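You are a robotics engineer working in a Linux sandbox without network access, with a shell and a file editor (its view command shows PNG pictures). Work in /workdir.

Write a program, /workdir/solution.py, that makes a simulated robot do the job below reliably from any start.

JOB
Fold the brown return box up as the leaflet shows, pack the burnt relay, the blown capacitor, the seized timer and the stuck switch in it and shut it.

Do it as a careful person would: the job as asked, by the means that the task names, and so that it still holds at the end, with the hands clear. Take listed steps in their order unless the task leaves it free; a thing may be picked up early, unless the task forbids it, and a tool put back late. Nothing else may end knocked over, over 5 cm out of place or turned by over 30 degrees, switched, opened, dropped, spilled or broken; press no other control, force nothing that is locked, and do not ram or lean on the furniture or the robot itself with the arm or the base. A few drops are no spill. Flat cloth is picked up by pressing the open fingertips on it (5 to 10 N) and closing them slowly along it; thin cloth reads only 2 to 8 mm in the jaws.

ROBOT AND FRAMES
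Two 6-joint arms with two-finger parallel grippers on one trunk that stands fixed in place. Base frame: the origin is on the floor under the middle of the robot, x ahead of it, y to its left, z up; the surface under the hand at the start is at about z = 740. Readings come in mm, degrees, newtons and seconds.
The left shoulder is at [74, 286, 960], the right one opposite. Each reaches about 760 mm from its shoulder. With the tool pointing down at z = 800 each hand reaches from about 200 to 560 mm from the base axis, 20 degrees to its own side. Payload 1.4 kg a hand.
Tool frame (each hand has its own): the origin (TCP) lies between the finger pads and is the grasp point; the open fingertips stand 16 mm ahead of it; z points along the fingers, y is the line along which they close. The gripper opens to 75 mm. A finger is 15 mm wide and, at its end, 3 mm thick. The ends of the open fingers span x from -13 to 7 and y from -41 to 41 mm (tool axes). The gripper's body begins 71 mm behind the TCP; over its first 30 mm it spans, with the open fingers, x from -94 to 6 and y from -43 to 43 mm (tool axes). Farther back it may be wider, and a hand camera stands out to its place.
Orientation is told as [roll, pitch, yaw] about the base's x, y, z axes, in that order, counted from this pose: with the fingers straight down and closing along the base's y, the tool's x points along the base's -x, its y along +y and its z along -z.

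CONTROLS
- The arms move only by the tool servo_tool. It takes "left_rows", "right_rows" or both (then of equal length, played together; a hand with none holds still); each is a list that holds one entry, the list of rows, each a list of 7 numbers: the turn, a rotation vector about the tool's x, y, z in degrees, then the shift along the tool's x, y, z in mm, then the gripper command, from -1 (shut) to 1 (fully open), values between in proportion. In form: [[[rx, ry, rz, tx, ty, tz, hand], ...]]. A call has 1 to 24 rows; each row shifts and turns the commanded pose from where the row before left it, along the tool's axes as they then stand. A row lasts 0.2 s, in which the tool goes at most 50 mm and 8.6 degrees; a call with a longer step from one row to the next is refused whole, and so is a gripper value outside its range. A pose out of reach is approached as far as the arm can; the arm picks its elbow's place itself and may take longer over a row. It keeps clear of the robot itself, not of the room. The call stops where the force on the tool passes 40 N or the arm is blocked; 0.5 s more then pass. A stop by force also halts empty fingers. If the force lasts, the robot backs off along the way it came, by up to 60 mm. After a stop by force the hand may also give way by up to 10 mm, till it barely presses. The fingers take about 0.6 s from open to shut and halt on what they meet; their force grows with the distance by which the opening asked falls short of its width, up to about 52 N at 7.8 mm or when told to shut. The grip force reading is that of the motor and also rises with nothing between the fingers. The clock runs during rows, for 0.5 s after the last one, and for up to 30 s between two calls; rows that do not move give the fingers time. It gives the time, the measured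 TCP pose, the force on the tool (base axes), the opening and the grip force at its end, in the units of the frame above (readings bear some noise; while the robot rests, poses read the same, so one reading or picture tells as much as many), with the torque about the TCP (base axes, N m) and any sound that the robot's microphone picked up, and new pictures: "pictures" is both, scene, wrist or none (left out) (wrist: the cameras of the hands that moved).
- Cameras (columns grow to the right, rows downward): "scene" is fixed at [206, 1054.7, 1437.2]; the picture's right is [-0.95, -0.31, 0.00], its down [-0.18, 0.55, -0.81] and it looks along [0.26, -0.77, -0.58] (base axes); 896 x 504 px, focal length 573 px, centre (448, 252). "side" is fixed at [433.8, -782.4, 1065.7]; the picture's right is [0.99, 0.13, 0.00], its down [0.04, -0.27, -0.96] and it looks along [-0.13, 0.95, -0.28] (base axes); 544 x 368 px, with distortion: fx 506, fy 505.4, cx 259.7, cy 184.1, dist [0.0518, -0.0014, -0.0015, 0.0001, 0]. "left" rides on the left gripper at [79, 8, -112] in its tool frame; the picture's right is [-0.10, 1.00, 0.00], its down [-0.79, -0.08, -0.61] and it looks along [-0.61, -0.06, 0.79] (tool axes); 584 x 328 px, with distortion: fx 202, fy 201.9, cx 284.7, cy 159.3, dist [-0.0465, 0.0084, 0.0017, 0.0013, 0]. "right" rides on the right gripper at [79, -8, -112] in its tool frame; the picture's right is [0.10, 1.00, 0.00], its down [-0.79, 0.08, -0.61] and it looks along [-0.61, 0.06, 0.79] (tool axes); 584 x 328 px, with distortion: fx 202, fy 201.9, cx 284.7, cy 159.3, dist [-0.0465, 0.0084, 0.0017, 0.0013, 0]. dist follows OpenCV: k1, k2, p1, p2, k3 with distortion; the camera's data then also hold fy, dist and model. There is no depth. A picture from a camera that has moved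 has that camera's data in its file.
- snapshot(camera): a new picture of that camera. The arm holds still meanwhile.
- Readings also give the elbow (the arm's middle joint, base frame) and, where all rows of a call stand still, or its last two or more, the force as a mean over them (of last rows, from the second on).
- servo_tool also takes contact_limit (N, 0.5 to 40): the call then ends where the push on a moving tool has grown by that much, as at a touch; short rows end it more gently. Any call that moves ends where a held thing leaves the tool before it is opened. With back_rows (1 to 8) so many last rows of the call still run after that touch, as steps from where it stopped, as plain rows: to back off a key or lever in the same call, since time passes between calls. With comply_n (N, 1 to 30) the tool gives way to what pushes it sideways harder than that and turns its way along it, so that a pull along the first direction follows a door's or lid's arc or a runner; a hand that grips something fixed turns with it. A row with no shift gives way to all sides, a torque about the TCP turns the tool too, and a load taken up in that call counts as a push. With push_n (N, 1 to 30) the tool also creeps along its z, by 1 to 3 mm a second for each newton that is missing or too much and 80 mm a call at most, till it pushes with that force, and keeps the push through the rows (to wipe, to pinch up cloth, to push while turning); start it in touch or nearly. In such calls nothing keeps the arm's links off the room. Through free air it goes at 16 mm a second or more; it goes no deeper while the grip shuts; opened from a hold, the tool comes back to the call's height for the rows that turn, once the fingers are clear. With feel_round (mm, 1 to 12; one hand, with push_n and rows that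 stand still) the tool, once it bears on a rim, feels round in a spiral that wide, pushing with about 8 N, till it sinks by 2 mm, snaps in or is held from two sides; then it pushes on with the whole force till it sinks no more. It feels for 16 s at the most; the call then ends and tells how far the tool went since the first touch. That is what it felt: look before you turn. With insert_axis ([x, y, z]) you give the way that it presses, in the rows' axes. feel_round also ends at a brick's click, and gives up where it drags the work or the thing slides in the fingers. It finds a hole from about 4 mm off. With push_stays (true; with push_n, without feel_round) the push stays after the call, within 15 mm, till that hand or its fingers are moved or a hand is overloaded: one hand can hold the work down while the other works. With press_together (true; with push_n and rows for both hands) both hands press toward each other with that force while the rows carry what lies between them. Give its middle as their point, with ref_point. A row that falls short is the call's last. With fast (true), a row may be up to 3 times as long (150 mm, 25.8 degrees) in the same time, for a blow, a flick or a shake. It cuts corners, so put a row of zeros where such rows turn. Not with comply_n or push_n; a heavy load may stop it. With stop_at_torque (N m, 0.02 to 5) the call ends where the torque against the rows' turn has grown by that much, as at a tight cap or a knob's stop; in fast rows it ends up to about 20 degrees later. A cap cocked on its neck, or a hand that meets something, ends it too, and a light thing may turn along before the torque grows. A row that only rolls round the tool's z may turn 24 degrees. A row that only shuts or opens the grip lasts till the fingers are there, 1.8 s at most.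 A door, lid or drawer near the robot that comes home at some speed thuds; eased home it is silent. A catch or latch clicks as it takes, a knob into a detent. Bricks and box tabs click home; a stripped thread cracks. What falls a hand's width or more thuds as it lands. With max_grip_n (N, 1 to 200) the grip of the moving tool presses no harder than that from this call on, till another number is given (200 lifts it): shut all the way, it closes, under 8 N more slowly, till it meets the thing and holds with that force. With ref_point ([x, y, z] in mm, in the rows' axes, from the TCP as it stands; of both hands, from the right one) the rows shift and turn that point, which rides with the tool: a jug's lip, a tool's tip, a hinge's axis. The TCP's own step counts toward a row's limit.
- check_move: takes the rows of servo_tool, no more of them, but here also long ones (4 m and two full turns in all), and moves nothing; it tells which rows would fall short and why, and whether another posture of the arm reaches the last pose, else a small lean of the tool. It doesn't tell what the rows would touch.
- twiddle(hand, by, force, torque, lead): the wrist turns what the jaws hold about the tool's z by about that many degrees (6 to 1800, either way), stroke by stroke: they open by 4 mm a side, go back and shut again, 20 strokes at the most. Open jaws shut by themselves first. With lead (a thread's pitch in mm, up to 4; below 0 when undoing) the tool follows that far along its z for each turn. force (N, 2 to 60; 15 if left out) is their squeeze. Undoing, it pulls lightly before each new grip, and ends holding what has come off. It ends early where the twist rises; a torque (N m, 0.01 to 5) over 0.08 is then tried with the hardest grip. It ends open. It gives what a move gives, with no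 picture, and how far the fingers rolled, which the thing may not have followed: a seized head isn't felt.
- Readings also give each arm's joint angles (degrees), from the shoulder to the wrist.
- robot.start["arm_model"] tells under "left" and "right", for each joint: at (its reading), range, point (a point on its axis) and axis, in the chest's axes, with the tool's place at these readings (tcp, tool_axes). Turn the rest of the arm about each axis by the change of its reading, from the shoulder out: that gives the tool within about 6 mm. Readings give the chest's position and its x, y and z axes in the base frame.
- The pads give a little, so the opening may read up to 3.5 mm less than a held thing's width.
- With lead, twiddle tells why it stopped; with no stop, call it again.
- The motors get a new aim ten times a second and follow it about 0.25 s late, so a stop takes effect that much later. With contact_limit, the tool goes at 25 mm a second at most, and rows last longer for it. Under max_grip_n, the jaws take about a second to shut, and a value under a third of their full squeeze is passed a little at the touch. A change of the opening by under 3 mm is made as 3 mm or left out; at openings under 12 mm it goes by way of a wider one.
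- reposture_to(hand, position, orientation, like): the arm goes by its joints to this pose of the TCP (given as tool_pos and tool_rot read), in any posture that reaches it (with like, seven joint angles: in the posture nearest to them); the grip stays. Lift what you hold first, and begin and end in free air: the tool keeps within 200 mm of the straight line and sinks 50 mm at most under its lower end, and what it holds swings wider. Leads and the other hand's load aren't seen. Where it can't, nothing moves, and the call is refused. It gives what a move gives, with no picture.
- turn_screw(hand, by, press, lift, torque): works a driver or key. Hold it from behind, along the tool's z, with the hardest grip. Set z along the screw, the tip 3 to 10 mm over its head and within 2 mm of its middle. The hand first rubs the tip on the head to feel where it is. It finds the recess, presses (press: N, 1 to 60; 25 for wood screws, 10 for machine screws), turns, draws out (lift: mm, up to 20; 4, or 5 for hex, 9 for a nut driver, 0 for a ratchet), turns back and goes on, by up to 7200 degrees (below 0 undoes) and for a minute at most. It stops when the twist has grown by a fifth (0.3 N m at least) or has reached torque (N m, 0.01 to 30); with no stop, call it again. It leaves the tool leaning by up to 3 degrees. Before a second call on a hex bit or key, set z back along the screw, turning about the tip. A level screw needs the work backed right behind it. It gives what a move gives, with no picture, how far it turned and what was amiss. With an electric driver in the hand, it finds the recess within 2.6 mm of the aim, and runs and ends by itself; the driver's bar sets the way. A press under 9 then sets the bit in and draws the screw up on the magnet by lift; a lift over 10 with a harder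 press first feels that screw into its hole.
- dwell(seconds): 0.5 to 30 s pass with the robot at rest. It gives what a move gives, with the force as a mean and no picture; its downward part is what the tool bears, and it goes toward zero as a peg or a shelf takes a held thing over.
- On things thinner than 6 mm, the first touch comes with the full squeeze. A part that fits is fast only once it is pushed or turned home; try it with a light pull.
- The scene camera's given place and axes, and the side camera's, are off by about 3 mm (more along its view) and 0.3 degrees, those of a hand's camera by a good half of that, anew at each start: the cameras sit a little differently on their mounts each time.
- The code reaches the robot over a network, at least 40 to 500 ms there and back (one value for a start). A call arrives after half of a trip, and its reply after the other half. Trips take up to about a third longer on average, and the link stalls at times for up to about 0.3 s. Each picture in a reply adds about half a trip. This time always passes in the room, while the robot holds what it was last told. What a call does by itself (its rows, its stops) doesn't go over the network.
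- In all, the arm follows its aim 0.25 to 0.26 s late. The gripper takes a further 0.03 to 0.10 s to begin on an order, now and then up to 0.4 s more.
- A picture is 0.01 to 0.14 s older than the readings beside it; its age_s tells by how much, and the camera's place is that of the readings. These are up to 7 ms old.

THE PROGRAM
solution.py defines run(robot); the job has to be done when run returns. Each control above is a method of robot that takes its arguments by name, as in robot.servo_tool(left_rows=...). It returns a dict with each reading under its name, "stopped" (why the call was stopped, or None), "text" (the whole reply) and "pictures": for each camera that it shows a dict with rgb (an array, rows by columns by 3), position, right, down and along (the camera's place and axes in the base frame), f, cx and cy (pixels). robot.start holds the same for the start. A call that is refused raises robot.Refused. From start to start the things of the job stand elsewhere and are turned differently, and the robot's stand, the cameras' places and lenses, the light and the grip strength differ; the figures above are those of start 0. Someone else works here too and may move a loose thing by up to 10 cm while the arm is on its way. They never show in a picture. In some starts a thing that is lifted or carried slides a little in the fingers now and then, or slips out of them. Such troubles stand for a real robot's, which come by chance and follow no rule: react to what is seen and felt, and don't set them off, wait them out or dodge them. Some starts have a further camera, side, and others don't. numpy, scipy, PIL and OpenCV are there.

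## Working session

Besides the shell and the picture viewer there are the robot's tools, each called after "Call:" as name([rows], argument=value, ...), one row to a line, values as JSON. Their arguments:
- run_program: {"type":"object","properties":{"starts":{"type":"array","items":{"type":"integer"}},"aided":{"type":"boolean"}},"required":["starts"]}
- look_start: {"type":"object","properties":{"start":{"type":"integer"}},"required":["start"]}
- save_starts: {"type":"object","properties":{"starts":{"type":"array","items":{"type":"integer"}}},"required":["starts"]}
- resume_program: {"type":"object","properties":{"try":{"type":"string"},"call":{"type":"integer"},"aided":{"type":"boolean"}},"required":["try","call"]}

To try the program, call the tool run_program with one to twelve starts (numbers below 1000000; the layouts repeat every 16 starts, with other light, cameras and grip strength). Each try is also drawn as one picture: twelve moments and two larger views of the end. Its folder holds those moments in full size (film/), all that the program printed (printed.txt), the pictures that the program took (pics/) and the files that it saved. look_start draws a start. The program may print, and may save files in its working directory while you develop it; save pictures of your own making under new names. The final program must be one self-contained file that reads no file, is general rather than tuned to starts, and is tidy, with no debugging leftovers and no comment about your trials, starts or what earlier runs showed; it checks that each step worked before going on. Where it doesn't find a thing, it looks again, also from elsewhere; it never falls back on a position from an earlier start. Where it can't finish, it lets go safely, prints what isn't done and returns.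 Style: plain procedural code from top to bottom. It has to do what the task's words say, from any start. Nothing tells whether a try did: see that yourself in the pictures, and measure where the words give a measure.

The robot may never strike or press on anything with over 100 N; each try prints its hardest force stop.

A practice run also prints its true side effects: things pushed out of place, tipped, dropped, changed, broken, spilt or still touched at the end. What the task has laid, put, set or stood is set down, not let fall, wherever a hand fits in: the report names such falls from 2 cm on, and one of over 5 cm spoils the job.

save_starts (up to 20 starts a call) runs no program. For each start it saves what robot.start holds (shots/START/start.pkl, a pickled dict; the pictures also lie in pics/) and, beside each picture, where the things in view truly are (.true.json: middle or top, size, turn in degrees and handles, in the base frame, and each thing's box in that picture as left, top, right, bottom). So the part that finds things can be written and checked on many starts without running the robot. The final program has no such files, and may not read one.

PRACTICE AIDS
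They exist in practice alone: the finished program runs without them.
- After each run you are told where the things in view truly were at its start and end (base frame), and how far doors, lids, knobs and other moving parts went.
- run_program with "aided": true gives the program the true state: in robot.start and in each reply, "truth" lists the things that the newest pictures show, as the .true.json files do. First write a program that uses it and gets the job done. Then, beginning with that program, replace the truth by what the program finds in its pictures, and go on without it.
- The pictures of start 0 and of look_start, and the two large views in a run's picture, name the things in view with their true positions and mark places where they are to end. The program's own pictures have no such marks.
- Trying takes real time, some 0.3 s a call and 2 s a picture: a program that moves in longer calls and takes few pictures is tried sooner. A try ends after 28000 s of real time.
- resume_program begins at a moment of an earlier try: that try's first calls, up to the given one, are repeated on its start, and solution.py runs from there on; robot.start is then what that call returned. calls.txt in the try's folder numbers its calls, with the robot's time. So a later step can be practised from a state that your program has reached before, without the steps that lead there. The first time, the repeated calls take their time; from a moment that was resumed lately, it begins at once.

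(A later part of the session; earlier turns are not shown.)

```bash
cd /workdir && wc -l p/*.py && cat p/a_arm.py
```

```text
  326 p/a_arm.py
  240 p/b_see.py
  287 p/c_look.py
  353 p/d_parts.py
  602 p/e_fold.py
  121 p/z_debug.py
 1929 total
"""Folds the return box as its leaflet shows, packs the four failed parts and shuts it.

Lengths are in mm, angles in degrees, forces in N. Points of the box are told as (u, v, z):
u across it to the right, v from the middle of its floor toward the lid, z up from the table.
"""
from itertools import product
from types import SimpleNamespace

import cv2
import numpy as np
from scipy.spatial.transform import Rotation

TABLE = 740.0
UP = np.array([0.0, 0.0, 1.0])
HANDS = ('left', 'right')
SIGN = {'left': -1, 'right': 1}
OTHER = {'left': 'right', 'right': 'left'}
DOWN = np.diag([-1.0, 1.0, -1.0])       # tool axes with the fingers straight down
TIP = np.array([0.0, 0.0, 16.0])        # the shut fingertips, in tool axes
STIFFNESS = np.array([80, 80, 80, 10, 10, 10.0])        # of the joints, N m per radian
LIMITS = np.array([[-148, 173], [-88, 118], [2, 175], [-88, 88], [2, 178], [-118, 118.0]])
EASY = LIMITS + np.array([[6, -6], [6, -6], [40, -8], [4, -4], [6, -6], [5, -5]])

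BULK = np.array([(x, y * side, z) for side in (-1, 1) for x, y, z in (      # corners of a hand and its camera
    (96, 29, -99), (110, 29, -117), (76, 29, -143), (-96, 45, -71), (6, 45, -71), (6, 45, -130), (-80, 45, -130))])

S = SimpleNamespace()       # all that the program knows at the moment


class Trouble(Exception):
    """A step that could not be done."""


# ---------------------------------------------------------------- geometry

def unit(v):
    v = np.asarray(v, float)
    return v / np.linalg.norm(v, axis=-1, keepdims=True)


def cos(a):
    return np.cos(np.radians(a))


def sin(a):
    return np.sin(np.radians(a))


def heading(v):
    return np.degrees(np.arctan2(v[1], v[0]))


def way(a):
    return np.array([cos(a), sin(a), 0.0])


def wrap(a, period=360):
    return (a + period / 2) % period - period / 2


def apart(place, others):
    """How far a place is from the nearest of some others, as seen from above."""
    return min([np.linalg.norm((place - other)[:2]) for other in others] + [999])


def turn(axis, a):
    return Rotation.from_rotvec(unit(axis) * np.radians(a)).as_matrix()


def upright(yaw=0, lean=0, toward=(1, 0, 0)):
    """Tool axes with the fingers down and turned by yaw, their tips then swung toward a side."""
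    return turn(np.cross(toward, UP), lean) @ turn(UP, yaw) @ DOWN


def shoulder(hand):
    return np.array([60.0, -300.0 * SIGN[hand], TABLE])


def across(hand, place, line, lean=0, toward=None):
    """Tool axes with the jaws closing along a line, the tips swung against it by lean."""
    facing = heading(place - shoulder(hand))
    yaw = facing + wrap(heading(line) - 90 - facing, 180)
    return upright(yaw, lean, -line if toward is None else toward)


# ---------------------------------------------------------------- the arms

def arm_pose(hand, q):
    """TCP, tool axes, and a point and the axis of each joint, at the joint angles q."""
    s = SIGN[hand]
    points = np.array([[60, 0, 919], [80, 0, 960], [80, 0, 1224], [325, 0, 1284], [365, 0, 1210],
                       [325, 0, 1174.7], [280.8, 0, 1043.7]]) - [0, 300 * s, 0]
    axes = np.array([[0, 0, s], [0, 1, 0], [0, 1, 0], [0, 1, 0], [-s, 0, 0], [0, 0, -s]], float)
    turns = Rotation.from_rotvec(axes * np.radians(q - [0, 0, 90, 90, 90, 0])[:, None]).as_matrix()
    R, t, at, along = np.eye(3), np.zeros(3), [], []
    for point, axis, T in zip(points, axes, turns):
        at.append(R @ point + t)
        along.append(R @ axis)
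        R, t = R @ T, t + R @ (point - T @ point)
    return R @ points[6] + t, R @ DOWN, np.array(at), np.array(along)


def joints(hand):
    return np.array(S.reply[hand + '_joint angles'], float)[[0, 1, 3, 4, 5, 6]]


def converge(hand, tcp, R, q):
    """Joint angles near q for a pose, and by how much they miss it."""
    q = np.array(q, float)
    for _ in range(40):
        p, Q, at, along = arm_pose(hand, q)
        miss = np.r_[tcp - p, 200 * Rotation.from_matrix(R @ Q.T).as_rotvec()]
        if np.linalg.norm(miss) < 0.05:
            break
        J = np.vstack([np.cross(along, p - at).T, 200 * along.T])
        step = np.degrees(np.linalg.solve(J.T @ J + 50 * np.eye(6), J.T @ miss))
        q = np.clip(q + step * min(1, 20 / np.abs(step).max()), *LIMITS.T)
    return q, np.linalg.norm(miss)


def posture(hand, place, R, ref=TIP):
    """Joint angles that put the tool's point ref at a place, and by how much they miss it."""
    facing = heading(place - shoulder(hand))
    roll = np.clip(wrap(facing - heading(R[:, 1]) + 90) * SIGN[hand], -110, 110)
    return converge(hand, place - R @ ref, R, [facing * SIGN[hand], 20, 90, 70, 90, roll])


def reaches(hand, place, R, ref=TIP):
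    """Whether the arm takes a pose with ease, its hand clear of the table and of the robot's cross beam."""
    x, _, z = (place + (BULK - ref) @ R.T).T
    if z.min() < TABLE + 8 or np.any((x < 143) & (z < TABLE + 180)):
        return False
    q, miss = posture(hand, np.asarray(place, float), R, ref)
    return miss < 0.5 and np.all(q > EASY[:, 0]) and np.all(q < EASY[:, 1])


def swing_to_reach(hand, axis, poses, ref=TIP, most=40):
    """The least turn about an axis that lets the arm reach all the poses."""
    for a in sorted(range(-most, most + 1, 5), key=abs):
        T = turn(axis, a)
        if all(reaches(hand, place, T @ R, ref) for place, R in poses):
            return T
    raise Trouble('the %s hand cannot reach its work' % hand)


def read_pose(hand):
    R = Rotation.from_euler('xyz', S.reply[hand + '_tool_rot'], degrees=True).as_matrix() @ DOWN
    return np.array(S.reply[hand + '_tool_pos'], float), R


def tip(hand, ref=TIP):
    p, R = read_pose(hand)
    return p + R @ ref


def aim(hand, ref=TIP):
    p, R = S.command[hand]
    return p + R @ ref


def force(hand):
    return np.array(S.reply[hand + '_force'], float)


def opening(hand):
    return S.reply[hand + '_opening']


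def pad(R, side, gap):
    """The end of the finger that lies toward a side, in tool axes, with the jaws open by gap."""
    return TIP + [0, np.sign(R[:, 1] @ side) * gap / 2, 0]


def to(place, R=None, gap=None, rows=0):
    """A waypoint; what is None stays as it is."""
    return place, R, gap, rows


def pressing(hand, place, R, F, ref=TIP, gap=None, rows=0):
    """The waypoint that makes the soft arm press with the force F while it rests at a place."""
    q, _ = posture(hand, place, R, ref)
    p0, Q0, at, along = arm_pose(hand, q)
    p, Q, _, _ = arm_pose(hand, q + np.degrees(np.cross(along, place - at) @ F / 1000 / STIFFNESS))
    return to(place + p + Q @ ref - p0 - Q0 @ ref, Q @ Q0.T @ R, gap, rows)


def spread(hand, path, ref, step, swing):
    """Poses of the TCP and openings, one for each row, along the waypoints of the point ref."""
    (p, R), gap = S.command[hand], S.gap[hand]
    poses = []
    for place, Q, new_gap, rows in path:
        start = p + R @ ref
        place = start if place is None else np.asarray(place, float)
        new_gap = gap if new_gap is None else new_gap
        twist = Rotation.from_matrix(R.T @ (R if Q is None else Q)).as_rotvec()
        far, angle = np.linalg.norm(place - start), np.degrees(np.linalg.norm(twist))
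        n = int(max(rows - 1, far / step - 0.01, angle / swing, (far + angle) / 48, 0)) + 1
        for k in np.arange(1, n + 1) / n:
            Rk = R @ Rotation.from_rotvec(twist * k).as_matrix()
            poses.append((start + (place - start) * k - Rk @ ref, Rk, gap + (new_gap - gap) * k))
        p, R, gap = poses[-1]
    return poses


def play(plans, **options):
    """Sends the poses of one hand or both as rows. Tells whether they all ran."""
    total = max(map(len, plans.values()))
    for first in range(0, total, 24):
        rows = {}
        for hand, poses in plans.items():
            rows[hand + '_rows'] = [[]]
            for k in range(first, min(first + 24, total)):
                (p, R), (q, Q, gap) = S.command[hand], poses[min(k, len(poses) - 1)]
                twist = np.degrees(Rotation.from_matrix(R.T @ Q).as_rotvec())
                row = [*twist, *(R.T @ (q - p)), np.clip(gap / 37.5 - 1, -1, 1)]
                rows[hand + '_rows'][0].append([float(x) for x in row])
                S.command[hand], S.gap[hand] = (q, Q), gap
        S.reply = S.robot.servo_tool(**rows, **options)
        S.clicks += S.reply['text'].count('click')
        if S.reply['stopped'] or 'out of reach' in S.reply['text']:
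            S.command.update({hand: read_pose(hand) for hand in (HANDS if S.reply['stopped'] else plans)})
            for hand in S.pinned.keys() - plans.keys() if S.reply['stopped'] else ():
                move(hand, [pressing(hand, tip(hand), *S.pinned[hand][1:])], step=12)
            return False
    return True


def move(hand, path, ref=TIP, step=25, swing=8, **options):
    return play({hand: spread(hand, path, ref, step, swing)}, **options)


def lifted(hand, place, R, ref, clear):
    """A place raised to a clear height, and drawn in as far as the arm needs there; and the joint angles."""
    place = place + UP * max(0, TABLE + clear - place[2])
    for _ in range(8):
        q, miss = posture(hand, place, R, ref)
        if miss < 1 and q[2] > 30:
            break
        place = place + 15 * unit((shoulder(hand) - place) * [1, 1, 0])
    return place, q, miss


def route(hand, place, R, gap=None, ref=TIP, clear=100):
    """Waypoints up to a clear height, over by the joints, and down to a place."""
    start, Q = aim(hand, ref), S.command[hand][1]
    if np.linalg.norm((start - place)[:2]) < 30 and np.trace(Q.T @ R) > 2.8:
        return [to(place, R, gap)]
    a, qa, miss = lifted(hand, start, Q, ref, clear)
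    if miss > 2:
        a, qa = start, joints(hand)
    b, qb, miss = lifted(hand, place, R, ref, clear)
    if miss > 2:
        raise Trouble('the %s hand cannot reach its work' % hand)
    path = [to(a)] if a[2] > start[2] + 1 else []
    n = int(np.abs(qb - qa).max() / 7) + 1
    for k in range(1, n):
        p, Q, _, _ = arm_pose(hand, qa + (qb - qa) * k / n)
        p = p + Q @ ref
        path.append(to([p[0], p[1], np.clip(p[2], min(a[2], b[2]), max(a[2], b[2]) + 30)], Q))
    return path + [to(b, R, gap)] + ([to(place)] if np.linalg.norm(b - place) > 1 else [])


def go(hand, place, R, gap=None, ref=TIP, clear=100):
    """Takes a hand through free air to a place."""
    for _ in range(2):
        move(hand, route(hand, place, R, gap, ref, clear), ref, step=40, swing=8.4)
        if np.linalg.norm(tip(hand, ref) - place) < 25:
            return
        S.command[hand] = read_pose(hand)
    raise Trouble('the %s hand was stopped on its way' % hand)


def go_both(left, right, clear=100):
    """Takes both hands through free air, each to its (place, axes, opening)."""
    goals = dict(zip(HANDS, (left, right)))
    play({hand: spread(hand, route(hand, *goal, clear=clear), TIP, 40, 8.4) for hand, goal in goals.items()})
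    for hand, goal in goals.items():
        if np.linalg.norm(tip(hand) - goal[0]) > 25:
            go(hand, *goal, clear=clear)


def lag(hand, ref=TIP):
    """How far the command is ahead of where the hand has got to."""
    return aim(hand, ref) - tip(hand, ref)


def settle(hand, place, ref=TIP):
    """Makes up for what a hand in free air falls short of a place."""
    if np.linalg.norm(place - tip(hand, ref)) > 2.5:
        move(hand, [to(place + lag(hand, ref))], ref, step=15)


def grip(hand, newtons):
    move(hand, [to(None, gap=0)], max_grip_n=newtons)
    return opening(hand)


def release(hand, gap, away):
    """Opens the jaws where the hand is and draws it away."""
    move(hand, [to(None, gap=gap), to(tip(hand) + away)], step=20)


def resting(hand):
    """A place, axes and opening that keep a hand out of the way and out of the pictures."""
    return np.array([215.0, -420.0 * SIGN[hand], TABLE + 190]), upright(-35 * SIGN[hand]), 0


def rest(hand):
    if np.linalg.norm(tip(hand) - resting(hand)[0]) > 40:
        go(hand, *resting(hand), clear=150)


def pin(hand, place, R, push=14, shove=0):
    """Holds the card down with the shut fingers, which stand over the place. That also tells the table's height."""
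    ahead, F = lag(hand) * [1, 1, 0], shove - push * UP
    S.pinned[hand] = place, R, F
    if not move(hand, [to(place + ahead + 15 * UP), to(place + ahead - 3 * UP), pressing(hand, place + ahead, R, F)], step=12):
        raise Trouble('the %s hand could not hold the card down' % hand)
    if tip(hand)[2] < TABLE + 16:
        S.offset[hand][2] = tip(hand)[2] - TABLE - 2.5


def unpin(hand):
    if hand in S.pinned:
        place, R, _ = S.pinned.pop(hand)
        move(hand, [to(tip(hand) - 5 * UP, R), to(place + 100 * UP)])
```

```bash
cd /workdir && sed -n 1,420p p/e_fold.py
```

```text
# ---------------------------------------------------------------- ways of handling the card

def crease(middle, out, up=UP):
    """A crease by a point of it, the way out along its flat panel, and the way in which that folds."""
    return SimpleNamespace(middle=middle, out=out, up=up, axis=np.cross(out, up), swing=np.eye(3))


def ray(K, a):
    return K.out * cos(a) + K.up * sin(a)


def arc(K, a, r):
    return K.middle + r * ray(K, a)


def polar(K, point):
    x, y = np.array([K.out, K.up]) @ (point - K.middle)
    return wrap(heading((x, y)) - 90) + 90, np.hypot(x, y)


def poise(hand, u, v, toward, work, lean=26, above=60):
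    """Brings a hand over a point that it is to hold down, and the other to its place, axes and opening for work."""
    place = at(u, v, 3)
    R = across(hand, place, toward, lean, toward)
    R = swing_to_reach(hand, toward, [(place + 90 * UP, R), (place + 30 * toward, R)]) @ R
    go_both(**{hand: (place + above * UP, R, 0), OTHER[hand]: work})
    look(hand)
    return at(u, v, 3), R


def take_wall(hand, u, v, R, newtons):
    """Grips a side wall. Gives the tool axes that it is held with."""
    before = S.heading
    go(hand, at(u, v, 28) - 50 * R[:, 2], R, 40)
    look(hand)
    place, R = at(u, v, 28), turn(UP, S.heading - before) @ R
    ahead = lag(hand)
    move(hand, [to(place + ahead - 35 * R[:, 2], R), to(place + ahead)], step=15)
    settle(hand, place)
    if not 0.8 < grip(hand, newtons) < 5 or tip(hand)[2] > place[2] + 10:
        raise Trouble('the %s hand missed the side wall' % hand)
    return R


def walls_up():
    return [side for side in HANDS[::-1] if fold(side + ' side') > 70]


def slide(station):
    """Draws the box over the table by a side wall."""
    for hand, side, v in product(HANDS[::-1], walls_up(), (0, -35, 35)):
        point, R = np.array([91.5 * SIGN[side], v]), across(hand, at(91.5 * SIGN[side], v), S.U)
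        path = sliding_path(point, R, station)
        if all(reaches(hand, place + z * UP, Q) for place, Q in path for z in (0, 60)):
            break
    else:
        raise Trouble('the box is out of reach')
    rest(OTHER[hand])
    path = sliding_path(point, take_wall(hand, *point, R, 30), station)
    ahead = lag(hand) * UP
    move(hand, [to(place + ahead, Q) for place, Q in path[1:]], step=16, swing=5)
    settle(hand, path[-1][0])
    held = opening(hand) > 0.8
    release(hand, 30, 55 * UP)
    believe(np.r_[station[:2], S.fit[2:FOLDS], station[2], S.fit[FOLDS + 1:]])
    if not held:
        raise Trouble('the box slipped from the %s hand' % hand)
    look(hand, 14, 5)


def sliding_path(point, R, station):
    """Places and axes for a hand that holds a point (u, v) of the box while that goes to a station."""
    change = station - box_pose()
    change[2] = wrap(change[2])
    return [(np.array([*placed(box_pose() + k * change, point), S.origin[2] + 28]), turn(UP, k * change[2]) @ R)
            for k in np.linspace(0, 1, 7)]


def bring(station):
    """Gets the box to a station unless it is there."""
    for _ in range(3):
        if misplaced(box_pose(), station) < 1.5:
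            return
        slide(station) if walls_up() else push_blank()
    raise Trouble('the box would not go into place')


def finger(hand, K, a):
    """Tool axes for pushing a panel over with the shut fingers when it stands at an angle."""
    return K.swing @ across(hand, K.middle, K.out, np.interp(a, [25, 60, 95], [48, 30, 16]))


def sweeping_start(hand, K, length, pitch=0):
    """Sets the swing that a hand needs all through folding a panel. Gives the place, axes and opening to start at."""
    K.swing = turn((0, -1, 0), pitch)
    poses = [(arc(K, a, length + r), finger(hand, K, a)) for a, r in ((8, 25), (45, 70), (100, 0), (160, 25))]
    K.swing = swing_to_reach(hand, K.out, poses) @ K.swing
    return arc(K, 0, length + 28) + 65 * UP, finger(hand, K, 0), 0


def get_under(hand, K, length, depth=10):
    """Feels for the table beside a panel, then slips the shut fingertips under its edge."""
    R, ahead = finger(hand, K, 0), lag(hand) * [1, 1, 0]
    spot = arc(K, 0, length + 22) + ahead
    move(hand, [to(spot + 15 * UP), pressing(hand, spot, R, -3 * UP)], step=14)
    K.middle[2] = tip(hand)[2]
    move(hand, [to(arc(K, 0, length + 22) + ahead + 2 * UP, R), to(arc(K, 0, length + 4) + 2 * UP),
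                to(arc(K, 0, length - depth - 5) + 3 * UP)], step=12)


def sweep(hand, K, length, peak, press, fresh):
    """Pushes a panel round its crease to an angle, presses it flat if told to, and lets it come back."""
    push, lever = 4 if fresh else 1.5, length - 13
    a, r = polar(K, tip(hand))
    for _ in range(10):
        b, before = min(a + 26, peak + 8), a
        inward = np.interp(a, [30, 50, 80], [1.5, 3, 0]) * (r > lever)
        move(hand, [pressing(hand, arc(K, b, r + np.clip(lever - r, -5, 8)), finger(hand, K, b),
                             push * ray(K, b + 85) - inward * ray(K, b))], step=20)
        a, r = polar(K, tip(hand))
        push = min(0.16 * np.linalg.norm(lag(hand)), 10)
        if a > peak - 8 or r > length + 8 or a > 100 and a < before + 3:
            break
    R = finger(hand, K, a)
    if a > 60 and r > length + 1:
        move(hand, [to(tip(hand) + 45 * UP, R)])
        return
    if press and a > 95:
        a = 165
        move(hand, [pressing(hand, arc(K, b, lever), R, share * press * ray(K, b + 85))
                    for b, share in ((135, 0.4), (152, 0.65), (a, 1))], step=14)
    back = 0.42 * a
    move(hand, [to(arc(K, b, length - 10), R) for b in np.linspace(a, back, 5)]
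         + [to(arc(K, back, length + 25)), to(arc(K, back, length + 25) + 40 * UP)], step=20)


def rock(end):
    """Gives the front wall (end -1) or the back wall (1) its first bend by rocking the tray over that crease."""
    for hand, s in product(HANDS[::-1], (-1, 1)):
        R = turn(S.U, 24 * end) @ across(hand, at(91.5 * s, 35 * end), S.U)
        if all(reaches(hand, *rocked(91.5 * s, end, R, a)) for a in (-8, 0, 58)):
            break
    else:
        raise Trouble('the box is out of reach')
    rest(OTHER[hand])
    R = take_wall(hand, 91.5 * s, 35 * end, R, 50)
    move(hand, [pressing(hand, *rocked(91.5 * s, end, R, a), -9 * min(1, a / 14) * UP) for a in (14, 28, 42, 55)], step=20)
    move(hand, [to(*rocked(91.5 * s, end, R, a)) for a in (36, 18, 0)], step=20)
    release(hand, 30, -55 * R[:, 2])


def rocked(u, end, R, a):
    T, pivot = turn(S.U, -a * end), at(0, 81.6 * end)
    return pivot + T @ (at(u, 35 * end, 28) - pivot), T @ R


# ---------------------------------------------------------------- the sides and their ears

def edge_axes(hand, K, lean, corner):
    """Tool axes for lifting the blank's far edge; with corner, that end of the fingertip is lowest and leads."""
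    R, end = across(hand, arc(K, 0, 212), -K.out, lean), S.V * np.sign(corner)
    return turn(np.cross(UP, end), abs(corner)) @ turn(np.cross(K.out, end), abs(corner)) @ R if corner else R


def lift_edge(hand, K, R, push):
    """Lifts the flat blank by its edge, which clings to a finger's pad. Tells whether that held."""
    ref = pad(R, K.out, 70)
    spot = arc(K, 0, 247) + lag(hand) * [1, 1, 0]
    move(hand, [to(spot + 18 * UP, R), pressing(hand, spot, R, -4 * UP, ref)], ref, step=14)
    K.middle[2] = tip(hand, ref)[2]
    move(hand, [pressing(hand, arc(K, 0, 232), R, -n * K.out - 5 * UP, ref) for n in (3, push)], ref, step=10)
    r, path = polar(K, tip(hand, ref))[1], []
    for a in (0, 3, 6, 10, 16, 25, 35, 45, 56, 42, 28):
        Q = turn(K.axis, 0.7 * a) @ R
        Q = swing_to_reach(hand, Q[:, 1], [(arc(K, a, r - 40), Q)], ref) @ Q
        path.append(pressing(hand, arc(K, a, r), Q, ray(K, a + 90) - push * ray(K, a), ref))
    for part in (path[:6], path[6:9]):
        move(hand, part, ref, step=20)
        if polar(K, tip(hand, ref))[1] < r - 4.5 * push:
            move(hand, [to(arc(K, 25, r + 30), R), to(arc(K, 0, 250) + 50 * UP)], ref)
            return False
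    move(hand, path[9:] + [to(arc(K, 27, r + 22), R), to(arc(K, 22, r + 50))], ref)
    return True


def bend_side(side):
    """Gives a side wall its first bend: one hand holds it down, the other tilts the rest of the blank up."""
    s, hand, name = SIGN[side], OTHER[side], side + ' side'
    bring(FLAT_STATION)
    inward = -s * S.U
    R = across(hand, at(-120 * s, 0), inward, 5)
    pin(side, *poise(side, 116 * s, 20, inward, (at(-120 * s, 0, 60), R, 70), 35, 45), 20, 3 * inward)
    look(hand)
    K = crease(at(91.5 * s, 0), -s * S.U)
    for lean, corner, push in ((5, 7, 6), (5, -7, 6), (16, 0, 6), (-3, 0, 8), (10, 7, 9), (10, -7, 9)):
        if lift_edge(hand, K, edge_axes(hand, K, lean, corner), push):
            break
    unpin(side)
    expect(name, 16)
    look(side, 14, 4, [(name, 0, 36)])
    if fold(name) < 9:
        raise Trouble('the %s did not bend' % name)


def raise_side(side):
    """Folds a side wall far over, so that it springs back to upright."""
    s, holder, name = SIGN[side], OTHER[side], side + ' side'
    bring(FLAT_STATION)
    for press in (27, 31, 34):
        K = crease(at(91.5 * s, 0, 1.5), s * S.U)
        pin(holder, *poise(holder, -40 * s, 0, K.out, sweeping_start(side, K, 49)), 22, 4 * K.out)
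        look(side)
        K.middle = at(91.5 * s, 0, 1.5)
        get_under(side, K, 49)
        sweep(side, K, 49, 126, press, fold(name) < 40)
        unpin(holder)
        expect(name, 86)
        for end in ('front', 'back'):
            expect('%s %s ear' % (side, end), -25)
        go(holder, at(25 * s, -20, 105), upright(S.heading))
        look(holder, unsure=[(name, 0, 112), (side + ' front ear', -60, 10), (side + ' back ear', -60, 10)])
        if fold(name) > 83:
            return
    if fold(name) < 78:
        raise Trouble('the %s does not stand' % name)


def ear_crease(side, end):
    s = SIGN[side]
    K = crease(at(91.5 * s, 78.3 * end, 28), end * S.V, -s * S.U)
    K.swing = swing_to_reach(side, S.U, [(arc(K, a, 42) + 52 * UP, ear_axes(K, a)) for a in (-30, 0, 50)])
    return K


def ear_axes(K, a):
    return turn(K.axis, a) @ K.swing @ upright(S.heading)


def swing_ear(hand, K, start):
    """Grips an ear and turns it inward."""
    R, ahead = ear_axes(K, max(start, -30)), lag(hand)
    move(hand, [to(arc(K, start, 38) + ahead + 35 * UP, R, 50), to(arc(K, start, 38) + ahead)], step=15)
    if 0.8 < grip(hand, 25) < 5:
        move(hand, [pressing(hand, arc(K, a, 38), ear_axes(K, a), 1.5 * ray(K, a + 90))
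                    for a in np.linspace(max(start, -30), 68, 8)[1:]], step=12)
    release(hand, 30, 45 * UP)


def pinch_ear(hand, K, start, lead):
    """Pushes an ear on round with one finger, and pinches it flat against its side wall.

    The finger widens upward, so it meets the ear by lead nearer to the crease than its tip is."""
    R = ear_axes(K, 0)
    ref = pad(R, K.up, 60)
    path = [pressing(hand, arc(K, a, np.interp(a, [start, 70], [50 - lead, 35])) + lead * K.out - 2 * UP, R,
                     (a > start) * 1.5 * ray(K, a + 90), ref) for a in np.linspace(start, 130, 7)]
    move(hand, [to(path[0][0] + 45 * UP, R, 60)], ref, step=30)
    move(hand, path, ref, step=14)
    flat = K.middle - 31 * K.out + 2 * K.up - 3 * UP
    move(hand, [to(flat + lag(hand) * [0.5, 0.5, 0], R, 0, 5), to(None, rows=2)], max_grip_n=30)
    away = flat + 8 * K.up + (42 + lead) * K.out
    move(hand, [to(flat + 8 * K.up + 6 * K.out, R, 50, 3), to(away), to(away + 50 * UP)], step=18)


def fold_ear(side, end):
    s, holder, name = SIGN[side], OTHER[side], side + (' back ear' if end > 0 else ' front ear')
    bring(FLAT_STATION)
    K = ear_crease(side, end)
    work = arc(K, fold(name), 38) + 48 * UP, ear_axes(K, np.clip(fold(name), -30, 0)), 50
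    pin(holder, *poise(holder, -42 * s, -25 * end, s * S.U, work))
    look(side, unsure=[(name, -60, 100)])
    if fold(name) < 10:
        swing_ear(side, ear_crease(side, end), fold(name))
        expect(name, 30)
        look(side, unsure=[(name, -60, 100)])
    if fold(name) >= 5:
        pinch_ear(side, ear_crease(side, end), fold(name) - (35 if end > 0 else 50), 7 if end > 0 else 23)
        expect(name, 88)
        look(side, unsure=[(name, -60, 100)])
    unpin(holder)
    if fold(name) < 80:
        raise Trouble('the %s does not stay in' % name)


# ---------------------------------------------------------------- the front wall

def straddling(K, v, z, gap, lean, push, down, rows=0):
    """A waypoint with the right hand's outer fingertip at v and z from the front crease, pushing in and down."""
    place = K.middle - v * K.out + (z - 1.5) * UP + gap / 2 * (UP * sin(lean) - K.out * cos(lean))
    return pressing('right', place, across('right', K.middle, K.out, lean), -push * K.out - down * UP, TIP, gap, rows)


def roll_front():
    """Stands the front wall up and rolls the inner wall down over the ears, between the fingers."""
    K = crease(at(0, -81.7, 1.5), -S.V)
    R = across('right', K.middle, K.out, 50)
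    pin('left', *poise('left', 0, 25, K.out, (arc(K, 0, 130) + 70 * UP, R, 0), 30, 70), 20, 3 * K.out)
    look('right', unsure=[('front wall', 0, 60)])
    if fold('front wall') < 6:
        raise Trouble('the front wall did not bend')
    K = crease(at(0, -81.7, 1.5), -S.V)
    get_under('right', K, 102)
    move('right', [pressing('right', arc(K, a, np.interp(a, [45, 70], [93, 86])), R, 1.8 * ray(K, a + 90) - (a < 50) * 1.5 * ray(K, a))
                   for a in range(20, 71, 10)], step=14)
    move('right', [straddling(K, *pose) for pose in (
        (-60, 40, 56, 50, 1.5, 0, 4), (-36, 44, 56, 50, 2, 0), (-18, 42, 56, 50, 3, 1), (-3, 36, 56, 50, 4, 2),
        (-3, 35, 46, 36, 4, 3))], step=10, max_grip_n=200)
    for pose in ((34, 34, 32, 4, 5, 3), (33, 28, 22, 4, 9, 3), (30, 28, 0, 3, 12)):
        move('right', [straddling(K, -3, *pose)], step=10)
    for z, down in ((16, 12), (12, 17), (12, 23)):
        if tip('right')[2] > K.middle[2] + 22:
            move('right', [straddling(K, -3, z, 28, 0, 2, down)], step=8)
    for gap in (22, 16, 10):
        move('right', [straddling(K, -3, 12, gap, 0, 1, 0, 2)])
    for name, angle in (('front wall', 52), ('wall top', 56), ('inner wall', 32)):
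        expect(name, angle)
    if not 6.5 < grip('right', 25) < 12:
        raise Trouble('the inner wall did not roll in')
    wall = tip('right') * [1, 1, 0] + (K.middle[2] + 24) * UP
    release('right', 20, wall - tip('right'))
    return wall


def seat_tabs(wall):
    """Holds the doubled wall lightly and pushes it down till both tabs have clicked, then presses its top square."""
    R = across('right', wall, S.V)
    for u, squeeze, push in ((0, 9, 30), (0, 14, 35), (40, 12, 33), (-40, 12, 33)):
        if S.clicks < 2:
            move('right', [to(wall + u * S.U + lag('right'), R)], step=15)
            grip('right', squeeze)
            ahead = lag('right') * [1, 1, 0]
            move('right', [pressing('right', tip('right') + ahead - 0.25 * push * UP, R, -push * UP)], step=5)
            move('right', [to(tip('right') + ahead, R), to(None, gap=20)], step=15)
    release('right', 22 if S.clicks > 1 else 60, 70 * UP)
    unpin('left')
    rest('left')
    if S.clicks < 2:
        raise Trouble('the tabs did not click into their slots')
    for name in ('front wall', 'wall top', 'inner wall', 'left front ear', 'right front ear', 'left side', 'right side'):
        expect(name, 90)
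    top, R = wall + 2 * S.V + 28 * UP, across('right', wall, S.U)
    move('right', [to(top + 18 * UP, R, 40)])
    settle('right', top + 12 * UP)
    ahead = lag('right') * [1, 1, 0]
    move('right', [to(top + ahead), pressing('right', top + ahead, R, -34 * UP)], step=5)
    move('right', [to(top + ahead, R), to(top + 45 * UP)], step=20)


def fold_front():
    bring(MAIN_STATION)
    if fold('front wall') < 10:
        rock(-1)
        expect('front wall', 22)
    S.clicks = 0
    seat_tabs(roll_front())
    look('right', 14, 4)


# ---------------------------------------------------------------- the lid

def bend_back():
    """Bends the back wall a little, so that the lid floats over the table."""
    bring(MAIN_STATION)
    rock(1)
    expect('back wall', 16)
    expect('lid', 2)
    look('right', 14, 4, [('back wall', 0, 36)])
    if fold('back wall') < 6:
        raise Trouble('the back wall did not bend')


def fold_on_lid(hand, name, u, v, out, length, peak, press, pitch):
    """Gets under a panel of the floating lid, holds the lid down with the other hand and folds the panel."""
    holder = OTHER[hand]
    K = crease(at(u, v, 1.5), out)
    held = poise(holder, -u / 6, 200, out, sweeping_start(hand, K, length, pitch), above=85)
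    look(hand)
    K.middle = at(u, v, 1.5)
    get_under(hand, K, length, 26)
    pin(holder, *held)
    sweep(hand, K, length, peak, press, fold(name) < 40)
    unpin(holder)
    expect(name, 93 if press else 50)
    look(hand, 14, 4, [('back wall', 0, 36), (name, 0, 112)])


def fold_wing(side):
    bring(WING_STATION)
    fold_on_lid(side, side + ' wing', 86.7 * SIGN[side], 220, SIGN[side] * S.U, 42, 122, 13, 18)
    if fold(side + ' wing') < 85:
        raise Trouble('the %s wing does not stand' % side)


def fold_flap():
    """Folds the flap only so far that it stays springy and will hold the lid shut."""
    bring(MAIN_STATION)
    fold_on_lid('left', 'flap', 0, 283.7, S.V, 40, 96, 0, 0)
    if fold('flap') < 32:
        raise Trouble('the flap did not fold')


def behind_lid(wall, lid, r, off):
    """The point off the lid's outer face, r from its crease, with the back wall and the lid at these angles."""
    return on_panel('lid', 0, 130.4 + r, -off, {'back wall': wall, 'lid': lid})


def raise_back():
    bring(MAIN_STATION)
    R = across('left', at(0, 200), S.V, 50)
    pin('right', *poise('right', 0, -35, S.V, (at(0, 350, 90), R, 0), 30, 75))
    look('left', unsure=[('back wall', 0, 56)])
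    wall, lid = fold('back wall'), fold('lid')
    under = behind_lid(wall, lid, 125, 18)
    under[2] = max(under[2], TABLE + 3)
    move('left', [to(under + 70 * S.V), to(under)], step=20)
    move('left', [to(behind_lid(wall + (90 - wall) * k, lid, 120, 12 - 9 * k)) for k in (0.2, 0.4, 0.6, 0.8, 1)]
         + [to(behind_lid(90, *point)) for point in ((lid, 120, 25), (0, 25, 25), (0, 20, 3), (0, 20, -18))], step=20)
    move('left', [to(at(0, 150, 80)), to(at(0, 280, 90))])
```

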